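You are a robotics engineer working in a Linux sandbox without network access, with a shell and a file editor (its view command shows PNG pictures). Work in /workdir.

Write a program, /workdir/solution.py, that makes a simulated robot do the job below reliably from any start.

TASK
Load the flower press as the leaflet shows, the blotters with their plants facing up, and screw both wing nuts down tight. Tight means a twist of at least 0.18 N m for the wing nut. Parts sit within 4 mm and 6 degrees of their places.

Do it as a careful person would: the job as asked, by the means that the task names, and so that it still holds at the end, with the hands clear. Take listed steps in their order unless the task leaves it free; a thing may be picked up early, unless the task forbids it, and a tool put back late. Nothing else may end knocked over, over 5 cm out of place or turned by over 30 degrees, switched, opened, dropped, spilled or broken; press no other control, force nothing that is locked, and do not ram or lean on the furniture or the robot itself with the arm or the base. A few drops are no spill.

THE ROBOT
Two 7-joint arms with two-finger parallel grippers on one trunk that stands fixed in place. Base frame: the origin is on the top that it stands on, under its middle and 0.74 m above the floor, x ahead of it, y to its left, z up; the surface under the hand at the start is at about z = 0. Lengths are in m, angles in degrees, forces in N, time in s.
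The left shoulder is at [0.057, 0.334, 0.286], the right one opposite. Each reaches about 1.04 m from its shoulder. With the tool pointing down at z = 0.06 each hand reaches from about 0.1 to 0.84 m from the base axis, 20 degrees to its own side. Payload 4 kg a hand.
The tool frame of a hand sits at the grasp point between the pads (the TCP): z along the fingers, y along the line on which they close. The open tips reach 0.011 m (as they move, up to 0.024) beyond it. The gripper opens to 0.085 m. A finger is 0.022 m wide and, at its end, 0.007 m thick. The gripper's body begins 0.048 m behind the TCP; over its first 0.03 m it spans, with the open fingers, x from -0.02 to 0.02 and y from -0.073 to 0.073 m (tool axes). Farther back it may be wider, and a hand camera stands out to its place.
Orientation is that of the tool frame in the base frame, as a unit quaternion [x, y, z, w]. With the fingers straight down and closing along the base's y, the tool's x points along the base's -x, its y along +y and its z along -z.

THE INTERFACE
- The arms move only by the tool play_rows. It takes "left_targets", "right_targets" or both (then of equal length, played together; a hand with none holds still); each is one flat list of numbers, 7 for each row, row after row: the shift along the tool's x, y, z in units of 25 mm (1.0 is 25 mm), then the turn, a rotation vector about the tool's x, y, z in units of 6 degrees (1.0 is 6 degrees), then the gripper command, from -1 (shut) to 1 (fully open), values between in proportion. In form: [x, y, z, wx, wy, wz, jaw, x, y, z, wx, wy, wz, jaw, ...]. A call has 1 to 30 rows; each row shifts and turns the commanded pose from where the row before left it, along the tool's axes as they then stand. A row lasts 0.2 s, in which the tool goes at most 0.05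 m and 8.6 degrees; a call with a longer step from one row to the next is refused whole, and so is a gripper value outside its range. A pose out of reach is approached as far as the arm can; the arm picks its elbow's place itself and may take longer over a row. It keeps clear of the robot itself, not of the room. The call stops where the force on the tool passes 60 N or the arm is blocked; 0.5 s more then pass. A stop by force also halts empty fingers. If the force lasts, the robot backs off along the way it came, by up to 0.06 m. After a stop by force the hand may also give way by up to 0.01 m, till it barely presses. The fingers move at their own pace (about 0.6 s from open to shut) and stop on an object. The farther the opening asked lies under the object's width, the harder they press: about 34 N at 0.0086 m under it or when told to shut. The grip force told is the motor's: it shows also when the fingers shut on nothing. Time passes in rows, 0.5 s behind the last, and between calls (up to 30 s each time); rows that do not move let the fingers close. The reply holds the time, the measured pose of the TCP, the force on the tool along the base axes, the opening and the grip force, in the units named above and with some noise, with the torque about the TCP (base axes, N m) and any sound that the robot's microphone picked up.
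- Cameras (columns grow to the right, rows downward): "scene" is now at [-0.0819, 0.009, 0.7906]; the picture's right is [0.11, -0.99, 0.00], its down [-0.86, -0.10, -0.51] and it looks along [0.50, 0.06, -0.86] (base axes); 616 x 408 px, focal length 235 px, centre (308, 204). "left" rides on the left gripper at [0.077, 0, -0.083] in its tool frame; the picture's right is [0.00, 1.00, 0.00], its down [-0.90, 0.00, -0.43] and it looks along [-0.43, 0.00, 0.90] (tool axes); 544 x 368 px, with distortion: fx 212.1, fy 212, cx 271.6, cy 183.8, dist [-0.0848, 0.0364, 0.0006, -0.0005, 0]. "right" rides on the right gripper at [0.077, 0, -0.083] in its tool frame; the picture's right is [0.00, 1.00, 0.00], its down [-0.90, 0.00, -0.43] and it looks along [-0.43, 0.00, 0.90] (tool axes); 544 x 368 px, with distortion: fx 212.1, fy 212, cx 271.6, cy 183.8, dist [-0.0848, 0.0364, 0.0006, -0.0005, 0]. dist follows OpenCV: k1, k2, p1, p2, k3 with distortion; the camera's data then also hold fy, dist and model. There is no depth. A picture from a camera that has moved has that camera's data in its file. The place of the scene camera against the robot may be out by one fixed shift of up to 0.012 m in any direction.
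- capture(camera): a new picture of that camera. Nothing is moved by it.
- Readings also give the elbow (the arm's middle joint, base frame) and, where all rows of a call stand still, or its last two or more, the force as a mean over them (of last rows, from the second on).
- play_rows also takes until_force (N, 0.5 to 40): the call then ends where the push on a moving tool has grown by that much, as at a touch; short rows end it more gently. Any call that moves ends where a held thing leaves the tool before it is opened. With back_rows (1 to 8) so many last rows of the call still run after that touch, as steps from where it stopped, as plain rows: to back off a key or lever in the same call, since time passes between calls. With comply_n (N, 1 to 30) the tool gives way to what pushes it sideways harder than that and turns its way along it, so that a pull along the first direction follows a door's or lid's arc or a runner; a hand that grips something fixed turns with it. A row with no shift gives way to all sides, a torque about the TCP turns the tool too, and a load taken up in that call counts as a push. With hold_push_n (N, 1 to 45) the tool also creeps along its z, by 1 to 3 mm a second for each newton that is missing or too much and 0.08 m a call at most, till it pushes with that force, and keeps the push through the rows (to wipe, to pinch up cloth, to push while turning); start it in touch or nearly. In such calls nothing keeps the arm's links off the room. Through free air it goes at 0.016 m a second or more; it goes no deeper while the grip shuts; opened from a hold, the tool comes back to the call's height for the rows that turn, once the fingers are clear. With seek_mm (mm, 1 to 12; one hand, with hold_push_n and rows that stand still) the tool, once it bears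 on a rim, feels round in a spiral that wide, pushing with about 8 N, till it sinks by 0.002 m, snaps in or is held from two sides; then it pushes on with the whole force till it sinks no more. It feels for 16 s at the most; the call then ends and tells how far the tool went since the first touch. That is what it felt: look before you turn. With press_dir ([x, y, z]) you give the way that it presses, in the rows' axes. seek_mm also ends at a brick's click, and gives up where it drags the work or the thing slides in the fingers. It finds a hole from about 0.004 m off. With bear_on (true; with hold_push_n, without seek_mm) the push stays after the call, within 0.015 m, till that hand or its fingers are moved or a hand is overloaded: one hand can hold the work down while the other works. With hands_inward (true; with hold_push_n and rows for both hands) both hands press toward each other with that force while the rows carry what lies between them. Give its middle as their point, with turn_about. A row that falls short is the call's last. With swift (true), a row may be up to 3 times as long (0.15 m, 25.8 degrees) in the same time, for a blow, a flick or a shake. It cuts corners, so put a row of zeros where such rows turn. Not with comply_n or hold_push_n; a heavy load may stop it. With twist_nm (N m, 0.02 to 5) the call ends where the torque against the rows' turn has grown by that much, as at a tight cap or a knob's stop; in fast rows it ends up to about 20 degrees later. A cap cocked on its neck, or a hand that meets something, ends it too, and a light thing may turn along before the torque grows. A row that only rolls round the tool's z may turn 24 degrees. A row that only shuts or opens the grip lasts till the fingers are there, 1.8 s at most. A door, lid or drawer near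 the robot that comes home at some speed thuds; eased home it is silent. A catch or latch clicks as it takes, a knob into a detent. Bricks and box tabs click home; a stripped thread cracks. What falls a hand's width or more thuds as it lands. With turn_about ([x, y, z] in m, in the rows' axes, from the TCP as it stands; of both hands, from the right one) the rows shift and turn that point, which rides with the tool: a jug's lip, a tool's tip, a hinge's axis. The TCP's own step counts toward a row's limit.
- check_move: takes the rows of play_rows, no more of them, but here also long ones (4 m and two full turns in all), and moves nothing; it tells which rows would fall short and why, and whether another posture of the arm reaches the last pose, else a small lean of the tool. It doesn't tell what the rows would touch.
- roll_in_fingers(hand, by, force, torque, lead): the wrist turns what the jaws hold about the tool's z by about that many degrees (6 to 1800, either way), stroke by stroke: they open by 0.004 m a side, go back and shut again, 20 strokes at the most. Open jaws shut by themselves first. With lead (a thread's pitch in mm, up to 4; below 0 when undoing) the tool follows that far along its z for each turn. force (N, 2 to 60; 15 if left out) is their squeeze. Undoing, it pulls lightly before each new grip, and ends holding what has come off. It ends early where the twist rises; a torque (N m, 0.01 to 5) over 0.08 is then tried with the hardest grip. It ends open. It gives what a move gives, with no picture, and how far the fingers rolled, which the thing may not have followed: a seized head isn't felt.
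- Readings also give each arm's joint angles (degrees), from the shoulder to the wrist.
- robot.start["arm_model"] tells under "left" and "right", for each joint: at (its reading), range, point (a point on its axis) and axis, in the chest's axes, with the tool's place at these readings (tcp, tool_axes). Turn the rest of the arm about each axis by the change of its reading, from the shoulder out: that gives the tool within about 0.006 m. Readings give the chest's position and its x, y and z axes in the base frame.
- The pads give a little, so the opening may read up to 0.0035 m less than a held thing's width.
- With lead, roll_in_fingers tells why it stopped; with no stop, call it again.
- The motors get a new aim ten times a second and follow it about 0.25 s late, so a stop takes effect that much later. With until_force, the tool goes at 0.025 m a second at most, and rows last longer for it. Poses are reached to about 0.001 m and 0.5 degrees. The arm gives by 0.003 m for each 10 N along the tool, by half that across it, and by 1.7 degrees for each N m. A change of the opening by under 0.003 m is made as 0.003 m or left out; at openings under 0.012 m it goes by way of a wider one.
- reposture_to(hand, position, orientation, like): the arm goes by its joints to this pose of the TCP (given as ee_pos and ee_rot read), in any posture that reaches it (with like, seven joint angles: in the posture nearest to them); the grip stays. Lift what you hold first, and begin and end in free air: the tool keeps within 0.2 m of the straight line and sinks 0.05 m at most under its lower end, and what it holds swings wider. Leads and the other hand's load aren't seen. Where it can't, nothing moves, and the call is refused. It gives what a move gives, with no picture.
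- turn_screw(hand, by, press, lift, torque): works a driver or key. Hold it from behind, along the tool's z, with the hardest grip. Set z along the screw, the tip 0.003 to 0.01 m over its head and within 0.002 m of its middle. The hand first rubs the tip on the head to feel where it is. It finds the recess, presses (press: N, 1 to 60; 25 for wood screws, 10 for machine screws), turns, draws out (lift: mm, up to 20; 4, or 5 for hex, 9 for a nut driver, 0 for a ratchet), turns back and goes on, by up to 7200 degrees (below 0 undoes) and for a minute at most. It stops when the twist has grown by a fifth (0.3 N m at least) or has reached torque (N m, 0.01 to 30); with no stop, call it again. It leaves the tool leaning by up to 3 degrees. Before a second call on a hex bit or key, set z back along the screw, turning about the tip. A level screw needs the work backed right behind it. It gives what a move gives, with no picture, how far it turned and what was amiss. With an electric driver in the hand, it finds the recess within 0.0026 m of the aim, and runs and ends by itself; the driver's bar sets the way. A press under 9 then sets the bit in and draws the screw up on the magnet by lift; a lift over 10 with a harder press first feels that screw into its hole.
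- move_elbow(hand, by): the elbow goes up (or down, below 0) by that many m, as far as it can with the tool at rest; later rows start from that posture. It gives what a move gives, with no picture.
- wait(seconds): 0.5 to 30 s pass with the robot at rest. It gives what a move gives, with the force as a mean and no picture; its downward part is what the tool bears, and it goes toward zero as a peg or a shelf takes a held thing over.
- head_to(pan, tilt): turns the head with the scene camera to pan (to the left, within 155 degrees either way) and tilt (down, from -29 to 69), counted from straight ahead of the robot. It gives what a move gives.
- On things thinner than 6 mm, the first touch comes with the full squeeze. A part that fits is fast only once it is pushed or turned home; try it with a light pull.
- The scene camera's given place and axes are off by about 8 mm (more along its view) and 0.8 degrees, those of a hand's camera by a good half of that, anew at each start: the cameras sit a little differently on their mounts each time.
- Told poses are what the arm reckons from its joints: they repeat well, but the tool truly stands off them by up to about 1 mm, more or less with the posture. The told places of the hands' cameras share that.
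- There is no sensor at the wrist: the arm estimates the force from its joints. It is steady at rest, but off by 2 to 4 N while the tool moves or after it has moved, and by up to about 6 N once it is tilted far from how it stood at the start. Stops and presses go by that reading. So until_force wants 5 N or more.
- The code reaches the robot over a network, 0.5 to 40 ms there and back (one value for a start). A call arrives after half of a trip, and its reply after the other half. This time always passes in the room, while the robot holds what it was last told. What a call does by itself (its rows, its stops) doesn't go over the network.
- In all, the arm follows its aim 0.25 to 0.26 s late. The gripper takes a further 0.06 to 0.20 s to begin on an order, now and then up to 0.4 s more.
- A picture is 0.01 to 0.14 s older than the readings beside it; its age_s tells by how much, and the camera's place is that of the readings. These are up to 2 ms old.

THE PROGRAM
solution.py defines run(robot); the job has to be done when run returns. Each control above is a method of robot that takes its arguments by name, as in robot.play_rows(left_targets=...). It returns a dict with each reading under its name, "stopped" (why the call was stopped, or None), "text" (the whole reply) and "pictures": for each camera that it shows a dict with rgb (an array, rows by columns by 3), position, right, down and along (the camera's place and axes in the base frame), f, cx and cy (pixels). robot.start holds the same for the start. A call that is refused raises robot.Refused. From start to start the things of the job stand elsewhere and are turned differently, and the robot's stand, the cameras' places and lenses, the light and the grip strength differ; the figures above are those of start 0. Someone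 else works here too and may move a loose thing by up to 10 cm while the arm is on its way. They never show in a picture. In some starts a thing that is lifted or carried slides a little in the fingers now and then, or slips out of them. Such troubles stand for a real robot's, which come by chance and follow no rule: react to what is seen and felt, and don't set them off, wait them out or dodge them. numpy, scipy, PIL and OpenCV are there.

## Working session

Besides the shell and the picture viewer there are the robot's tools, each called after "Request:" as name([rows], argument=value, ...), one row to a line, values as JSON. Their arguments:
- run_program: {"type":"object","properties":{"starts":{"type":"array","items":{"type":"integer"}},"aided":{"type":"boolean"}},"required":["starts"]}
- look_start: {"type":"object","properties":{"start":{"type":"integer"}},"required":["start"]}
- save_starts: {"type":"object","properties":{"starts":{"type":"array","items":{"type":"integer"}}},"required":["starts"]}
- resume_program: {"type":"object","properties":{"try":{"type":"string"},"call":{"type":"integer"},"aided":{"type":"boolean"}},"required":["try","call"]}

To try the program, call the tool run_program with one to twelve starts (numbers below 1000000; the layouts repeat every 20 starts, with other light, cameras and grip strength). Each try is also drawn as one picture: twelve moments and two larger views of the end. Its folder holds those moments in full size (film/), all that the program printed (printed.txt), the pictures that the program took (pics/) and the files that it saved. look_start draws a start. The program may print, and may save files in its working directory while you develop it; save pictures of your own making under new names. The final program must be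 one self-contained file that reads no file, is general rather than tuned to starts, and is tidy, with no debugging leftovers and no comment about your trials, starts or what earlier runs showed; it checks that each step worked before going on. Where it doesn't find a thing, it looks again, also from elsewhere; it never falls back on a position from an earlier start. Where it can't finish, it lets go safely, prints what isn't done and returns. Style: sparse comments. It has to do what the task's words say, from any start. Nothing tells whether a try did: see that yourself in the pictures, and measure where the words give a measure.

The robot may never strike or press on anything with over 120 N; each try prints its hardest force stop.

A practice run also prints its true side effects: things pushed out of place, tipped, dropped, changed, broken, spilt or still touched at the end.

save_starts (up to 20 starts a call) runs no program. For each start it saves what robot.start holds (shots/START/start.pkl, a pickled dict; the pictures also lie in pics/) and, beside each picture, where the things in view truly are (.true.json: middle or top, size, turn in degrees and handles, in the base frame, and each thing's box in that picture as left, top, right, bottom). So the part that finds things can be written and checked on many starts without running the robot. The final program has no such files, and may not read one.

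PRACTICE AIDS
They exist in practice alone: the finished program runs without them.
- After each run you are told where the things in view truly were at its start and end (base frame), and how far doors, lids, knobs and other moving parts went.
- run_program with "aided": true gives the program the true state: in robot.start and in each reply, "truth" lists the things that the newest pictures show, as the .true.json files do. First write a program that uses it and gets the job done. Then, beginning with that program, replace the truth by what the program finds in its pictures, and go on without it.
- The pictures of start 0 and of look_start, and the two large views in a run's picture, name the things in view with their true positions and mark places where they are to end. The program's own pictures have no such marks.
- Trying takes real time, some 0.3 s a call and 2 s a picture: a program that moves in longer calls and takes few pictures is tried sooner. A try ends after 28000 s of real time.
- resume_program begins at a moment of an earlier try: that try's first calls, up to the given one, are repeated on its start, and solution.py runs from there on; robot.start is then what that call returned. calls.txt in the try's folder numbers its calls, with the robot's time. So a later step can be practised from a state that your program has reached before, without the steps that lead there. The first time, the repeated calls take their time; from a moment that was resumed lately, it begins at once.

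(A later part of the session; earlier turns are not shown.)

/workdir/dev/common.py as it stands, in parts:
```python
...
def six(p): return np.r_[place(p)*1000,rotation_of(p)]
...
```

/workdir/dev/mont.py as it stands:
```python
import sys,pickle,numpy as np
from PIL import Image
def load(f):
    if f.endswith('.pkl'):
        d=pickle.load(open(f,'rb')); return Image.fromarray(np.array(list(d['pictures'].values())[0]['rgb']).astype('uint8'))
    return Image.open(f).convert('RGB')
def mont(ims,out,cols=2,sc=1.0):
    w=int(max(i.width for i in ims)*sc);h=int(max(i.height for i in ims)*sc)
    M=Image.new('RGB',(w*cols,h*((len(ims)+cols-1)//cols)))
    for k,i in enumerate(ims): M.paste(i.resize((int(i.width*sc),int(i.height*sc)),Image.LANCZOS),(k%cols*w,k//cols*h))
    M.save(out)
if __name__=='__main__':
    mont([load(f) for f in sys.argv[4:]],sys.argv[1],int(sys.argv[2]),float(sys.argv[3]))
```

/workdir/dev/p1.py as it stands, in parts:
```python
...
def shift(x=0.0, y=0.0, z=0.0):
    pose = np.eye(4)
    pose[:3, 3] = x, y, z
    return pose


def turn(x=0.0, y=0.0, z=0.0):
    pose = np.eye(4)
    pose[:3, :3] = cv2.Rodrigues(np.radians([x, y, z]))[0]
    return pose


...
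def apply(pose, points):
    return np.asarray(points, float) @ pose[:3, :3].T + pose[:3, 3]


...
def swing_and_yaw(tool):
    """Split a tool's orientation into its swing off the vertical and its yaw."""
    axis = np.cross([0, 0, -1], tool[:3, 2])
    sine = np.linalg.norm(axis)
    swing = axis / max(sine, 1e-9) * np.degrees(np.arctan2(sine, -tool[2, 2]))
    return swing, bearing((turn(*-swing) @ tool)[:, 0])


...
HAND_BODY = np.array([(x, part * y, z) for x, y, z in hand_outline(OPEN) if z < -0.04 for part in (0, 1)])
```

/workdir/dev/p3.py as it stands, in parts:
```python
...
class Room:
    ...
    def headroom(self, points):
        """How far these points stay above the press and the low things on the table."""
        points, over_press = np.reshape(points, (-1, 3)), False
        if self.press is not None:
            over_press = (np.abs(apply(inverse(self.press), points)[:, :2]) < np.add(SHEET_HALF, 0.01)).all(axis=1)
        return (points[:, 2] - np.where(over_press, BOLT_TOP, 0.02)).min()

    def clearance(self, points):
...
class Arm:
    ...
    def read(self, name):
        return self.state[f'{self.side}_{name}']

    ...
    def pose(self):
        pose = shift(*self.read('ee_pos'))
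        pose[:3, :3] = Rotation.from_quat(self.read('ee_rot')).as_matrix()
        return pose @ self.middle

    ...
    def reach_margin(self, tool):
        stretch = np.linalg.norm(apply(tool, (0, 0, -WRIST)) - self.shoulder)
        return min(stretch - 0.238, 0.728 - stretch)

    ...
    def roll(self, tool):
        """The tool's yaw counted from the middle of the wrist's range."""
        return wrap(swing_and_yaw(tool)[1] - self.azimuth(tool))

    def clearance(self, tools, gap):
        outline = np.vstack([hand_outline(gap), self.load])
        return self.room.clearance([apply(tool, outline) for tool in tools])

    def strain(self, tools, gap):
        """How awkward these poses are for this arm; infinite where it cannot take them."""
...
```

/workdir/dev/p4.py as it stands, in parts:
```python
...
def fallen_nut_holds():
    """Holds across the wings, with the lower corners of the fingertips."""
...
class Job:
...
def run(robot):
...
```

Request:
run_program(starts=[120,122,125,127], aided=true)

```text
start 120: the program ran to its end; ended at 1210 s after 938 calls; force stops 0; side effects: none; picture: runs/031_start120/film.png
truly, at the start (base frame, m): corrugated card middle [0.56, 0.428, 0.016], turned -137.0 degrees; daisy blotter middle [0.255, 0.029, 0.016], turned -154.0 degrees; corrugated card middle [0.294, -0.052, 0.016], turned -154.0 degrees; fern blotter middle [0.622, 0.362, 0.016], turned -137.0 degrees; corrugated card middle [0.216, 0.11, 0.016], turned -154.0 degrees; press top board middle [0.683, 0.297, 0.02], turned -137.0 degrees; wing nut middle [0.427, 0.434, 0.009], turned 65.0 degrees; wing nut middle [0.413, 0.363, 0.009], turned 84.0 degrees; sheet rest middle [0.255, 0.029, 0.007], turned -154.0 degrees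; flower press leaflet middle [0.655, 0.041, 0.133], turned -137.0 degrees; press bottom board middle [0.453, 0.198, 0.032], turned -135.0 degrees; six-sided mold tube middle [0.117, -0.088, 0.038], turned -143.0 degrees; round mold tube middle [0.163, -0.191, 0.038], turned -135.0 degrees; sheet rest middle [0.622, 0.362, 0.007], turned -137.0 degrees
truly, at the end (base frame, m): corrugated card middle [0.451, 0.199, 0.033], turned -135.0 degrees; daisy blotter middle [0.451, 0.199, 0.022], turned -135.0 degrees; corrugated card middle [0.451, 0.199, 0.019], turned -135.0 degrees; fern blotter middle [0.451, 0.199, 0.029], turned -135.0 degrees; corrugated card middle [0.451, 0.199, 0.026], turned -135.0 degrees; press top board middle [0.453, 0.199, 0.041], turned -134.0 degrees; wing nut middle [0.403, 0.149, 0.062], turned 164.0 degrees; wing nut middle [0.502, 0.248, 0.062], turned 165.0 degrees; candle mold leaflet middle [0.133, -0.494, 0.133], turned -135.0 degrees; wick pin middle [-0.138, -0.491, 0.052], turned -135.0 degrees
Setback: the move was stopped
Setback: the move was stopped
Setback: the move was stopped
Setback: the move was stopped
Setback: the move was stopped
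Setback: the move was stopped
Setback: the move was stopped
Setback: the move was stopped
The press is loaded and both wing nuts are tight.
t 1210.1 calls 938 pics 104

start 122: the program ran to its end; ended at 1029 s after 834 calls; force stops 0; side effects: none; picture: runs/031_start122/film.png
truly, at the start (base frame, m): corrugated card middle [0.229, 0.233, 0.016], turned -88.0 degrees; daisy blotter middle [0.272, -0.227, 0.016], turned -80.0 degrees; corrugated card middle [0.361, -0.212, 0.016], turned -80.0 degrees; fern blotter middle [0.319, 0.236, 0.016], turned -88.0 degrees; corrugated card middle [0.183, -0.242, 0.016], turned -80.0 degrees; press top board middle [0.39, 0.333, 0.015], turned -59.0 degrees; wing nut middle [0.087, 0.135, 0.009], turned 83.0 degrees; wing nut middle [0.178, -0.12, 0.009], turned 97.0 degrees; round mold tube middle [0.4, -0.47, 0.038], turned -90.0 degrees; sheet rest middle [0.319, 0.236, 0.007], turned -88.0 degrees; flower press leaflet middle [0.602, 0.01, 0.133], turned -91.0 degrees; six-sided mold tube middle [0.295, -0.43, 0.038], turned -98.0 degrees; sheet rest middle [0.272, -0.227, 0.007], turned -80.0 degrees; press bottom board middle [0.33, 0.01, 0.032], turned -90.0 degrees; square mold tube middle [0.305, -0.515, 0.038], turned -78.0 degrees
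truly, at the end (base frame, m): corrugated card middle [0.329, 0.01, 0.026], turned -90.0 degrees; daisy blotter middle [0.331, 0.011, 0.022], turned -89.0 degrees; corrugated card middle [0.331, 0.008, 0.019], turned -89.0 degrees; fern blotter middle [0.329, 0.011, 0.029], turned -90.0 degrees; corrugated card middle [0.329, 0.011, 0.033], turned -90.0 degrees; press top board middle [0.331, 0.011, 0.041], turned -90.0 degrees; wing nut middle [0.33, 0.08, 0.062], turned -32.0 degrees; wing nut middle [0.33, -0.06, 0.062], turned 119.0 degrees; ark mast middle [0.1, 0.625, 0.068], turned -90.0 degrees; mast stand middle [0.1, 0.625, 0.011], turned -90.0 degrees; cabin roof middle [0.215, 0.68, 0.027], turned -90.0 degrees; purple peg doll middle [-0.03, 0.655, 0.027], turned 180.0 degrees; blue peg doll middle [-0.03, 0.735, 0.027], turned 180.0 degrees; wooden giraffe middle [0.04, 0.867, 0.042], turned -88.0 degrees; wick bar middle [0.225, -0.725, 0.007], turned -87.0 degrees; wooden sheep middle [-0.035, 0.889, 0.02], turned -97.0 degrees
Setback: the move was stopped
Setback: the card slipped out of the fingers
Setback: the move was stopped
Setback: the move was stopped
Setback: the move was stopped
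Setback: the fern blotter slipped out of the fingers
Setback: the move was stopped
Setback: the move was stopped
Setback: the move was stopped
Setback: the move was stopped
The press is loaded and both wing nuts are tight.
t 1029.1 calls 834 pics 104

start 125: the program ran to its end; ended at 2762 s after 1957 calls; force stops 0; side effects: none; picture: runs/031_start125/film.png
truly, at the start (base frame, m): corrugated card middle [0.227, 0.261, 0.016], turned -83.0 degrees; daisy blotter middle [0.299, -0.253, 0.016], turned -80.0 degrees; corrugated card middle [0.388, -0.238, 0.016], turned -80.0 degrees; fern blotter middle [0.317, 0.272, 0.016], turned -83.0 degrees; corrugated card middle [0.211, -0.268, 0.016], turned -80.0 degrees; press top board middle [0.406, 0.282, 0.02], turned -83.0 degrees; wing nut middle [0.22, -0.004, 0.009], turned 49.0 degrees; wing nut middle [0.431, 0.035, 0.009], turned 131.0 degrees; flower press leaflet middle [0.589, -0.041, 0.133], turned -90.0 degrees; round mold tube middle [0.4, -0.47, 0.038], turned -90.0 degrees; press bottom board middle [0.33, 0.01, 0.032], turned -90.0 degrees; six-sided mold tube middle [0.295, -0.43, 0.038], turned -98.0 degrees; sheet rest middle [0.299, -0.253, 0.007], turned -80.0 degrees; sheet rest middle [0.317, 0.272, 0.007], turned -83.0 degrees; square mold tube middle [0.305, -0.515, 0.038], turned -78.0 degrees
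truly, at the end (base frame, m): corrugated card middle [0.329, 0.009, 0.033], turned -90.0 degrees; daisy blotter middle [0.33, 0.011, 0.022], turned -90.0 degrees; corrugated card middle [0.33, 0.009, 0.019], turned -90.0 degrees; fern blotter middle [0.331, 0.011, 0.029], turned -90.0 degrees; corrugated card middle [0.33, 0.011, 0.026], turned -90.0 degrees; press top board middle [0.33, 0.011, 0.041], turned -90.0 degrees; wing nut middle [0.33, -0.06, 0.062], turned 121.0 degrees; wing nut middle [0.437, 0.031, 0.006], turned 137.0 degrees; ark mast middle [0.1, 0.625, 0.068], turned -90.0 degrees; mast stand middle [0.1, 0.625, 0.011], turned -90.0 degrees; cabin roof middle [0.215, 0.68, 0.027], turned -90.0 degrees; purple peg doll middle [-0.03, 0.655, 0.027], turned 180.0 degrees; blue peg doll middle [-0.03, 0.735, 0.027], turned 180.0 degrees; wooden giraffe middle [0.04, 0.867, 0.042], turned -88.0 degrees; wick bar middle [0.225, -0.725, 0.007], turned -87.0 degrees; wooden sheep middle [-0.035, 0.889, 0.02], turned -97.0 degrees
Setback: the move was stopped
Setback: the move was stopped
Setback: the move was stopped
Setback: the move was stopped
Setback: the move was stopped
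Setback: the card does not lie in its place
Setback: the card does not lie in its place
Setback: the move was stopped
Setback: the move was stopped
Setback: no wing nut is to be seen within reach
Setback: no wing nut is to be seen within reach
Setback: no wing nut is to be seen within reach
Setback: no wing nut is to be seen within reach
Setback: no wing nut is to be seen within reach
Setback: no wing nut is to be seen within reach
Not done: screw down the second wing nut
t 2761.8 calls 1957 pics 269

start 127: the program ran to its end; ended at 1436 s after 1142 calls; force stops 0; side effects: none; picture: runs/031_start127/film.png
truly, at the start (base frame, m): corrugated card middle [0.169, 0.312, 0.016], turned -80.0 degrees; daisy blotter middle [0.336, -0.156, 0.016], turned -109.0 degrees; corrugated card middle [0.421, -0.186, 0.016], turned -109.0 degrees; fern blotter middle [0.257, 0.328, 0.016], turned -80.0 degrees; corrugated card middle [0.251, -0.126, 0.016], turned -109.0 degrees; press top board middle [0.346, 0.344, 0.02], turned -80.0 degrees; wing nut middle [0.193, 0.09, 0.009], turned -67.0 degrees; wing nut middle [0.246, 0.074, 0.009], turned 76.0 degrees; flower press leaflet middle [0.592, 0.121, 0.133], turned -91.0 degrees; sheet rest middle [0.336, -0.156, 0.007], turned -109.0 degrees; sheet rest middle [0.257, 0.328, 0.007], turned -80.0 degrees; press bottom board middle [0.33, 0.11, 0.032], turned -90.0 degrees; round mold tube middle [0.4, -0.37, 0.038], turned -90.0 degrees; six-sided mold tube middle [0.295, -0.33, 0.038], turned -98.0 degrees
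truly, at the end (base frame, m): daisy blotter middle [0.332, 0.109, 0.022], turned -90.0 degrees; corrugated card middle [0.331, 0.109, 0.019], turned -90.0 degrees; fern blotter middle [0.331, 0.111, 0.029], turned -90.0 degrees; press top board middle [0.331, 0.11, 0.041], turned -90.0 degrees; wing nut middle [0.33, 0.04, 0.062], turned 150.0 degrees; wing nut middle [0.33, 0.18, 0.062], turned -100.0 degrees; ark mast middle [0.1, 0.725, 0.068], turned -90.0 degrees; mast stand middle [0.1, 0.725, 0.011], turned -90.0 degrees; purple peg doll middle [-0.03, 0.755, 0.027], turned 180.0 degrees; cabin roof middle [0.215, 0.78, 0.027], turned -90.0 degrees; wick bar middle [0.225, -0.625, 0.007], turned -87.0 degrees; blue peg doll middle [-0.03, 0.835, 0.027], turned 180.0 degrees; wooden giraffe middle [0.04, 0.967, 0.042], turned -88.0 degrees; ark leaflet middle [0.394, 0.9, 0.133], turned -90.0 degrees; wooden sheep middle [-0.035, 0.989, 0.02], turned -97.0 degrees; wick pin middle [0.4, -0.795, 0.052], turned -90.0 degrees
Setback: the move was stopped
Setback: the move was stopped
Setback: the move was stopped
Setback: the move was stopped
Setback: the move was stopped
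Setback: the card sits badly in the fingers
Setback: the move was stopped
Setback: the move was stopped
Setback: row 1 steps farther than a row can; nothing moved
Setback: the move was stopped
The press is loaded and both wing nuts are tight.
t 1435.9 calls 1141 pics 136
```

```bash
cd /workdir/dev; ./L 031_start125 'CHAOS|wing nut|SETBACK' 170 | sed -n '12,40p'; ./L 031_start125 'on_top card' ; echo; ./L 031_start127 'CHAOS|SETBACK|BACK' 120 | tail -9; ./S 030_start101 300 322 130;
```

```text
1047.8 SETBACK in lay the card does not lie in its place
1212.6 CHAOS drop top board row 7 of 12 (361.4 57.1 111.8 yaw -88.4 lean 0.3)
1212.6 SETBACK in lay the move was stopped
1301.2 locate wing nut (432.0 35.0 0.0 yaw 130.9 tilt 0.0) q 0.84 TRUE wing nut [0.431, 0.035, 0.009] yaw 131.0 tilt 0 z [0.0, 0.018]
1307.2 locate wing nut (430.4 34.7 0.0 yaw 131.4 tilt 0.0) q 0.91 TRUE wing nut [0.431, 0.035, 0.009] yaw 131.0 tilt 0 z [0.0, 0.018]
1320.2 grasp wing nut True q 0.76 [-1.18 -0.26 0. 0. 0. 0.09]
1327.4 CHAOS drop wing nut row 0 of 5 (393.4 -6.4 115.6 yaw -53.3 lean 0.3)
1327.4 CHAOS drop wing nut row 3 of 8 (393.4 -6.4 115.6 yaw -53.3 lean 0.3)
1327.4 SETBACK in screw the move was stopped
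1335.7 locate wing nut None q 0.00 
1340.5 locate wing nut (443.8 37.6 9.0 yaw -39.5 tilt 115.0) q 0.75 TRUE wing nut [0.437, 0.031, 0.006] yaw 137.0 tilt 118 z [-0.007, 0.018]
1340.5 SETBACK in choose the wing nut is out of reach
1340.5 SETBACK in take the wing nut is out of reach
1346.6 locate wing nut (221.3 -4.3 0.0 yaw 49.8 tilt 0.0) q 0.98 TRUE wing nut [0.22, -0.004, 0.009] yaw 49.0 tilt 0 z [0.0, 0.018]
1355.6 locate wing nut (220.0 -3.5 0.0 yaw 48.8 tilt 0.0) q 0.95 TRUE wing nut [0.22, -0.004, 0.009] yaw 49.0 tilt 0 z [0.0, 0.018]
1366.0 grasp wing nut True q 0.87 [-1.52 0.03 0. 0. 0. -0.13]
1411.8 locate wing nut (442.4 36.6 9.0 yaw -43.8 tilt 115.0) q 0.81 TRUE wing nut [0.437, 0.031, 0.006] yaw 137.0 tilt 118 z [-0.007, 0.018]
1411.8 SETBACK in choose the wing nut is out of reach
1411.8 SETBACK in take the wing nut is out of reach
1420.7 locate wing nut (442.6 36.4 9.0 yaw -44.0 tilt 115.0) q 0.85 TRUE wing nut [0.437, 0.031, 0.006] yaw 137.0 tilt 118 z [-0.007, 0.018]
1420.7 SETBACK in choose the wing nut is out of reach
1420.7 SETBACK in take the wing nut is out of reach
1453.1 locate wing nut (443.9 36.4 9.0 yaw -45.5 tilt 115.0) q 0.78 TRUE wing nut [0.437, 0.031, 0.006] yaw 137.0 tilt 118 z [-0.007, 0.018]
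1453.1 SETBACK in choose the wing nut is out of reach
1453.1 SETBACK in take the wing nut is out of reach
1467.7 locate wing nut (443.5 36.8 9.0 yaw -40.8 tilt 115.0) q 0.80 TRUE wing nut [0.437, 0.031, 0.006] yaw 137.0 tilt 118 z [-0.007, 0.018]
1467.7 SETBACK in choose the wing nut is out of reach
1467.7 SETBACK in take the wing nut is out of reach
1484.0 locate wing nut (443.6 36.5 9.0 yaw -43.1 tilt 115.0) q 0.87 TRUE wing nut [0.437, 0.031, 0.006] yaw 137.0 tilt 118 z [-0.007, 0.018]
 142.0 on_top card False q 0.83
 196.3 on_top card True q 0.63
 359.2 on_top card False q 0.27
 413.1 on_top card True q 0.68
 674.3 on_top card False q 0.63
 779.5 on_top card False q 0.62
 790.6 on_top card False q 0.54
1047.8 on_top card False q 0.61
1059.7 on_top card False q 0.57
1166.1 on_top card True q 0.53

1146.1 BACK OFF
1257.3 CHAOS drop wing nut row 0 of 5 (257.3 58.4 117.2 yaw -63.6 lean 0.3)
1257.3 CHAOS drop wing nut row 4 of 9 (257.3 58.4 117.2 yaw -63.6 lean 0.3)
1257.3 SETBACK in screw the move was stopped
1257.3 BACK OFF
1354.8 BACK OFF
1384.0 CHAOS drop wing nut row 4 of 14 (233.3 112.9 114.3 yaw 5.8 lean 0.2)
1384.0 SETBACK in screw the move was stopped
1384.0 BACK OFF
 300.6 look 33 left (452.4 198.4 130.2 yaw 45.0 lean 0.3) gap 0.0852 call 258 
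 300.6 shows True q 0.66 [ 0.87 0.19 0.78 -0.17 1.31 -0.45]
 300.6 on_top card True q 0.66
 300.6 STEP fern blotter call 258
 300.6 choose left for (433.0 476.5 17.0 yaw 12.0 tilt 0.0) grasp (433.0 476.5 29.8 yaw 12.0 lean 0.0) roll -9 give roll 64 cost 0
 306.3 look 34 left (433.6 477.0 119.7 yaw 11.9 lean 0.4) gap 0.0852 call 264 
 306.3 locate fern blotter None q 0.00 
 316.6 look 35 left (434.4 477.3 330.2 yaw 11.9 lean 0.3) gap 0.0852 call 268 
 316.6 locate fern blotter None q 0.00 
 316.6 choose left for (616.6 357.4 17.0 yaw 48.0 tilt 0.0) grasp (616.6 357.4 29.8 yaw 48.0 lean 0.0) roll 45 give roll 64 cost 0
```

```bash
cd /workdir/dev; ./S 031_start125 660 1170 175 | grep -vE 'choose|grip|check_move' | sed -E 's/ gap [0-9.]+ call [0-9]+//' | awk 'NR<42 || /on_top|SETB|grasp|lower|shows/'; ./S 031_start127 1335 1355 150 | tail -8
```

```text
 666.1 look 66 right (330.3 8.9 130.6 yaw 89.8 lean 0.4) 
 674.3 look 67 right (330.7 8.9 130.0 yaw -89.6 lean 0.4) 
 674.3 on_top card False q 0.63
 683.2 look 68 right (329.7 9.6 145.7 yaw 90.0 lean 0.5) 
 683.2 locate card None q 0.00 
 692.3 look 69 right (330.2 10.4 328.7 yaw 90.0 lean 0.5) 
 692.3 locate card (328.4 39.4 68.3 yaw 91.7 tilt 18.4) q 0.70 TRUE card [0.327, 0.041, 0.052] yaw -89.0 tilt 13 z [0.031, 0.074]
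 703.0 look 70 right (329.0 35.8 168.4 yaw 91.2 lean 18.1) 
 703.0 locate card None q 0.00 
 713.5 look 71 right (328.4 35.9 330.4 yaw 99.7 lean 0.2) 
 713.5 locate card (327.0 40.8 66.7 yaw 91.3 tilt 17.6) q 0.85 TRUE card [0.327, 0.041, 0.052] yaw -89.0 tilt 13 z [0.031, 0.074]
 724.5 look 72 right (327.2 37.1 168.7 yaw 90.4 lean 17.8) 
 724.5 locate card (327.1 40.6 56.1 yaw 91.5 tilt 13.7) q 0.77 TRUE card [0.327, 0.041, 0.052] yaw -89.0 tilt 13 z [0.031, 0.074]
 744.0 look 73 right (327.8 37.6 92.8 yaw 91.3 lean 13.8) 
 745.9 lower True (327.7 38.0 67.2 yaw 91.3 lean 13.7) miss [0.08 0.68 0.37 0.07 0.04 0.11] F [3.5, 0.7, -0.1]
 749.5 grasp card True q 0.54 [ 0.05 -0.45 0. -0. -0. 0.48]
 751.5 look 74 right (327.9 37.3 122.0 yaw 91.3 lean 13.8) 
 751.5 reseat [-0.07 -0.02 -1.78 0. 0.47 -0.31] TRUE card [0.328, 0.041, 0.106] yaw -89.0 tilt 13 z [0.084, 0.128]
 754.6 look 75 right (330.1 8.5 92.4 yaw 90.4 lean 0.7) 
 754.6 shows True q 0.73 [ 0.17 -0.04 0.09 -0.24 0.13 -0.06]
 761.2 lower True (329.8 8.9 68.1 yaw 90.4 lean 0.6) miss [-0.03 -0.14 -0.23 -0.22 -0.02 -0.1 ] F [1.8, 0.1, -0.6]
 762.2 look 76 right (329.9 8.9 68.1 yaw 90.4 lean 0.6) 
 762.2 shows True q 0.67 [-0.18 0.08 0.18 -0.12 -0.02 0.03]
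 763.7 lower True (330.0 9.4 52.2 yaw 90.4 lean 0.6) miss [ 0.47 0.06 0.26 -0.22 -0.02 -0.1 ] F [1.7, 0.7, -0.3]
 770.4 look 77 right (329.9 9.2 130.0 yaw 89.8 lean 0.0) 
 770.4 shows False q 0.54 [ 1.19 -0.51 2.86 -0.06 -0.78 -0.01]
 779.5 look 78 right (329.7 8.9 130.0 yaw -89.8 lean 0.3) 
 779.5 shows False q 0.62 [0.01 0.15 2.04 0.08 1.52 0.27]
 779.5 on_top card False q 0.62
 779.5 SETBACK in lay the card does not lie in its place
 779.5 BACK OFF
 782.2 look 79 right (329.7 8.9 130.0 yaw -89.8 lean 0.3) 
 782.2 shows False q 0.57 [-0.01 0.13 2.1 -0. 1.46 0.27]
 790.6 look 80 right (329.7 9.4 129.9 yaw 90.2 lean 0.3) 
 790.6 shows False q 0.54 [ 0.05 -0.75 2. 0.02 -1.26 -0.09]
 790.6 on_top card False q 0.54
 794.0 look 81 right (329.5 9.2 146.9 yaw 90.2 lean 0.3) 
 794.0 locate card None q 0.00 
 805.7 look 82 right (329.1 9.1 329.8 yaw 90.2 lean 0.3) 
 805.7 locate card (330.3 11.3 47.5 yaw 90.5 tilt 11.1) q 0.72 TRUE card [0.33, 0.009, 0.033] yaw -90.0 tilt 0 z [0.031, 0.035]
 817.8 look 83 right (328.5 13.5 149.0 yaw 91.1 lean 11.1) 
 833.4 grasp card False q 0.49 [ 0.37 -0.44 0. -0. -0. 0.08]
 922.7 lower True (336.4 10.2 57.9 yaw -90.3 lean 12.4) miss [-0.06 0.4 0.68 0.01 0.04 0.2 ] F [0.9, -0.5, 0.8]
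 926.6 grasp card False q 0.51 [-0.32 0.5 -0. 0. 0. -0.42]
 949.8 grasp card False q 0.45 [-0.89 0.58 0. 0. 0. 0.53]
 964.9 grasp card False q 0.45 [-0.58 0.22 0. 0. -0. 0.21]
1012.2 lower True (329.2 28.3 55.2 yaw 89.8 lean 21.9) miss [ 0.05 -0.19 0.47 0.14 -0.04 -0.17] F [2.2, 0.1, -0.9]
1015.6 grasp card True q 0.58 [ 0.06 -0.39 0. -0. -0. 0.4 ]
1020.7 shows True q 0.85 [-0.03 -0.18 -0.07 0.81 0.1 -0.01]
1030.0 lower True (329.3 28.3 72.7 yaw 89.5 lean 21.4) miss [ 0.26 -0.34 0.57 0.22 0.24 0.11] F [2.7, 0.5, -0.2]
1031.0 shows True q 0.80 [ 0.26 -0.09 0.58 0.68 0.37 0.03]
1032.5 lower True (329.5 28.6 55.4 yaw 89.5 lean 21.4) miss [ 0.41 -0.14 0.14 0.22 0.24 0.11] F [3.0, 0.3, -2.8]
1039.6 shows False q 0.54 [ 1.14 -0.57 2.56 -0.06 -0.86 -0.17]
1047.8 shows False q 0.61 [-0.16 0.54 2.83 -0.25 1.67 0.11]
1047.8 on_top card False q 0.61
1047.8 SETBACK in lay the card does not lie in its place
1051.0 shows False q 0.59 [-0.17 0.33 2.7 -0.24 1.72 0.13]
1059.7 shows False q 0.57 [ 0.96 -0.41 3. 0.06 -0.73 -0.23]
1059.7 on_top card False q 0.57
1142.9 lower True (330.1 21.0 52.3 yaw 90.2 lean 1.3) miss [-0.4 0.42 0.22 0.19 0.09 -0.27] F [1.4, 0.0, -0.2]
1146.4 grasp card True q 0.54 [ 0.98 -0.46 -0. 0. -0. 0.25]
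1153.2 shows True q 0.77 [-0.1 0.02 0.01 0.02 0.17 0.07]
1157.1 lower True (330.1 19.9 70.4 yaw 90.0 lean 0.2) miss [-0.37 0.15 0.44 0.25 0.27 -0.02] F [2.2, 0.1, -1.1]
1158.2 shows True q 0.75 [-0.06 0.07 0.25 0.32 -0.06 0.04]
1159.6 lower True (330.3 20.2 52.8 yaw 90.1 lean 0.0) miss [-0.07 0.35 0.04 0.08 0.27 -0.1 ] F [1.8, 1.7, -1.4]
1166.1 shows True q 0.53 [ 0.51 -0.77 2.59 0.05 0.01 -0.01]
1166.1 on_top card True q 0.53
1340.7 locate wing nut (247.3 72.4 0.0 yaw 77.0 tilt 0.0) q 0.86 TRUE wing nut [0.247, 0.073, 0.009] yaw 77.0 tilt 0 z [0.0, 0.018]
1340.7 choose right for (247.3 72.4 0.0 yaw 77.0 tilt 0.0) grasp (247.3 72.4 27.3 yaw 77.0 lean 0.0) roll 12 give roll -2 cost 0.0
1348.2 look 129 right (247.5 72.5 52.0 yaw 77.1 lean 0.3) gap 0.0244 call 1067 
1350.0 lower True (247.4 72.5 27.0 yaw 77.1 lean 0.2) miss [ 0.09 0.04 0.3 -0.16 0.02 -0.08] F [-0.9, 0.5, 1.5]
1351.9 grip 0.0000 0.0124 27.5
1353.6 grasp wing nut True q 0.81 [ 0.52 0.02 0. 0. 0. -0.57]
1354.8 call 1071 play_rows stopped in row 4 (right hand): the held thing left the tool; the commanded pose is now the measured one | right joints allo
1354.8 BACK OFF
```

```bash
cd /workdir/dev; ./S 031_start125 1335 1341 150; ./L 031_start125 calibrated 250; cat > fake.py <<'E'
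from common import *
exec(open('/workdir/dev/p3.py').read()+open('/workdir/dev/p4.py').read())
import re
P=lambda x,y,z,a:shift(x/1e3,y/1e3,z/1e3)@turn(z=a)
def job_of(run):
    class R: start=pickle.load(open(f"/workdir/shots/{int(run.split('start')[1])%20}/start.pkl",'rb'))
    j=Job(R); j.use=lambda a:None; Arm.can_reach=lambda *a:True
    for l in open(f'/workdir/runs/{run}/log.txt'):
        if 'calibrated' in l:
            m=re.findall(r'\((\S+) (\S+) (\S+) yaw (\S+)',l)
            if len(m)==2: j.arms['right' in l].press=j.room.press=P(*map(float,m[0])); j.room.leaflet=P(*map(float,m[1]))
    return j
E
cat > /tmp/t.py <<'E'
from fake import *
j=job_of('031_start125'); pose=P(443.8,37.6,9,-39.5)@turn(x=115)
for h in fallen_nut_holds():
    g=pose@h.tool; a=j.arms[0]
    print(six(g)[:3],swing_and_yaw(g),[ (round(a.strain([g,shift(z=.09)@g],h.wide),1),round(a.reach_margin(g),3),round(a.roll(g))) for a in j.arms],round(a.clearance([g],h.wide),3),round(j.room.headroom(apply(g,HAND_BODY)),3))
E
PYTHONPATH=. python3 /tmp/t.py
```

```text
1335.7 look 132 left (393.1 -7.3 117.4 yaw -53.3 lean 0.2) gap 0.0853 call 993 
1335.7 locate wing nut None q 0.00 
1340.5 look 133 left (393.2 -6.5 330.7 yaw -53.3 lean 0.2) gap 0.0853 call 997 
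1340.5 locate wing nut (443.8 37.6 9.0 yaw -39.5 tilt 115.0) q 0.75 TRUE wing nut [0.437, 0.031, 0.006] yaw 137.0 tilt 118 z [-0.007, 0.018]
1340.5 SETBACK in choose the wing nut is out of reach
1340.5 SETBACK in take the wing nut is out of reach
1340.5 BACK OFF
1340.5 choose left for (220.9 -0.7 0.0 yaw 5.0 tilt 0.0) grasp (220.9 -0.7 27.3 yaw 5.0 lean 0.0) roll 69 give roll -5 cost 0.0
 57.6 calibrated left 0.92 (330.4 9.6 0.0 yaw 89.8 tilt 0.0) [ 2.46 -2.79 -2.71 -0.19 0.35 -0.01] leaflet (592.1 -18.5 0.0 yaw -90.3 tilt 0.0)
 98.3 calibrated right 0.94 (330.0 8.8 0.0 yaw 90.1 tilt 0.0) [ 2.91 2.33 8.45 0.04 -0.01 -0.09] leaflet (591.7 -22.5 0.0 yaw -90.3 tilt 0.0)Traceback (most recent call last):
  File "/tmp/t.py", line 1, in <module>
    from fake import *
  File "/workdir/dev/fake.py", line 1, in <module>
    from common import *
  File "/workdir/dev/common.py", line 1, in <module>
    import sys,pickle,json,glob,numpy as np,cv2
ModuleNotFoundError: No module named 'cv2'
```

```bash
cd /workdir/dev; python3 - < /tmp/t.py
```

```text
[438.68  31.38  25.06] (array([ 7.72, -6.36,  0.  ]), np.float64(-129.49999999999997)) [(np.float64(2.3), np.float64(0.242), -85), (inf, np.float64(0.234), -172)] 0.025 0.01
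[436.29  28.49  25.86] (array([ 15.43, -12.72,   0.  ]), np.float64(-129.5)) [(inf, np.float64(0.235), -78), (inf, np.float64(0.178), -171)] 0.027 -0.001
[433.86  25.54  25.88] (array([ 23.15, -19.08,   0.  ]), np.float64(-129.5)) [(inf, np.float64(0.222), -72), (inf, np.float64(0.125), -170)] 0.03 -0.021
[430.31  21.23  24.46] (array([ 34.72, -28.62,   0.  ]), np.float64(50.5)) [(inf, np.float64(0.196), 115), (inf, np.float64(0.059), 12)] 0.033 -0.015
[428.14  18.6   22.58] (array([ 42.44, -34.98,   0.  ]), np.float64(50.5)) [(inf, np.float64(0.174), 118), (inf, np.float64(0.033), 14)] 0.034 -0.025
```

```bash
cd /workdir/runs; for f in 0{16,17,18,19,20,21,22,23,24,30,31}_*/log.txt; do awk -v f=$f '/ grasp .* True| grip 0.0(000|51|49)/{g=$1} /STEP/{s=$3} /left the tool/{l=$1; r=$0; getline; getline a; if ($0 !~ /CHAOS/ && a !~ /CHAOS/) {match(r,/row [0-9]+/); print f, s, "t", l, "after grip/grasp", l-g, substr(r,RSTART,RLENGTH)}}' $f; done; echo; grep -hE "reseat \[" 0{17,18,24,30}_*/log.txt | sed 's/.*reseat \[//; s/\].*//' | awk '{if ($1>1.5||$1<-1.5||$5>2.5||$5<-2.5) print}'
```

```text
017_start9/log.txt top t 364.8 after grip/grasp 3.3 row 5
021_start15/log.txt card t 325.0 after grip/grasp 11.6 row 2
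021_start16/log.txt card t 496.4 after grip/grasp 0.9 row 3
024_start19/log.txt daisy t 188.3 after grip/grasp 5.1 row 10
024_start19/log.txt fern t 456.4 after grip/grasp 1.3 row 5
024_start19/log.txt top t 635.0 after grip/grasp 1.2 row 4
030_start101/log.txt card t 208.6 after grip/grasp 4.2 row 6
031_start122/log.txt card t 241.9 after grip/grasp 10.7 row 2
031_start127/log.txt daisy t 345.7 after grip/grasp 1.9 row 5
031_start127/log.txt fern t 848.7 after grip/grasp 1.4 row 5
031_start127/log.txt 1 t 1354.8 after grip/grasp 1.2 row 4

-1.56  0.22  1.24 -0.01  0.12  0.  
 0.24 -0.01 -2.21 -0.05  4.05  0.05
 0.32  0.02  1.22  0.01 10.98  0.01
 0.67 -0.1   2.32 -0.01  9.46  0.21
 0.03 -0.01 -1.17 -0.08 12.    0.2 
-2.45 -0.05 -2.95  0.02  0.33  0.26
-0.21 -0.05 -6.6  -0.18 -4.03 -0.19
-0.38 -0.02 -5.53 -0.   -4.43  0.4 
-0.12  0.06 -7.   -0.07  7.55 -0.02
```

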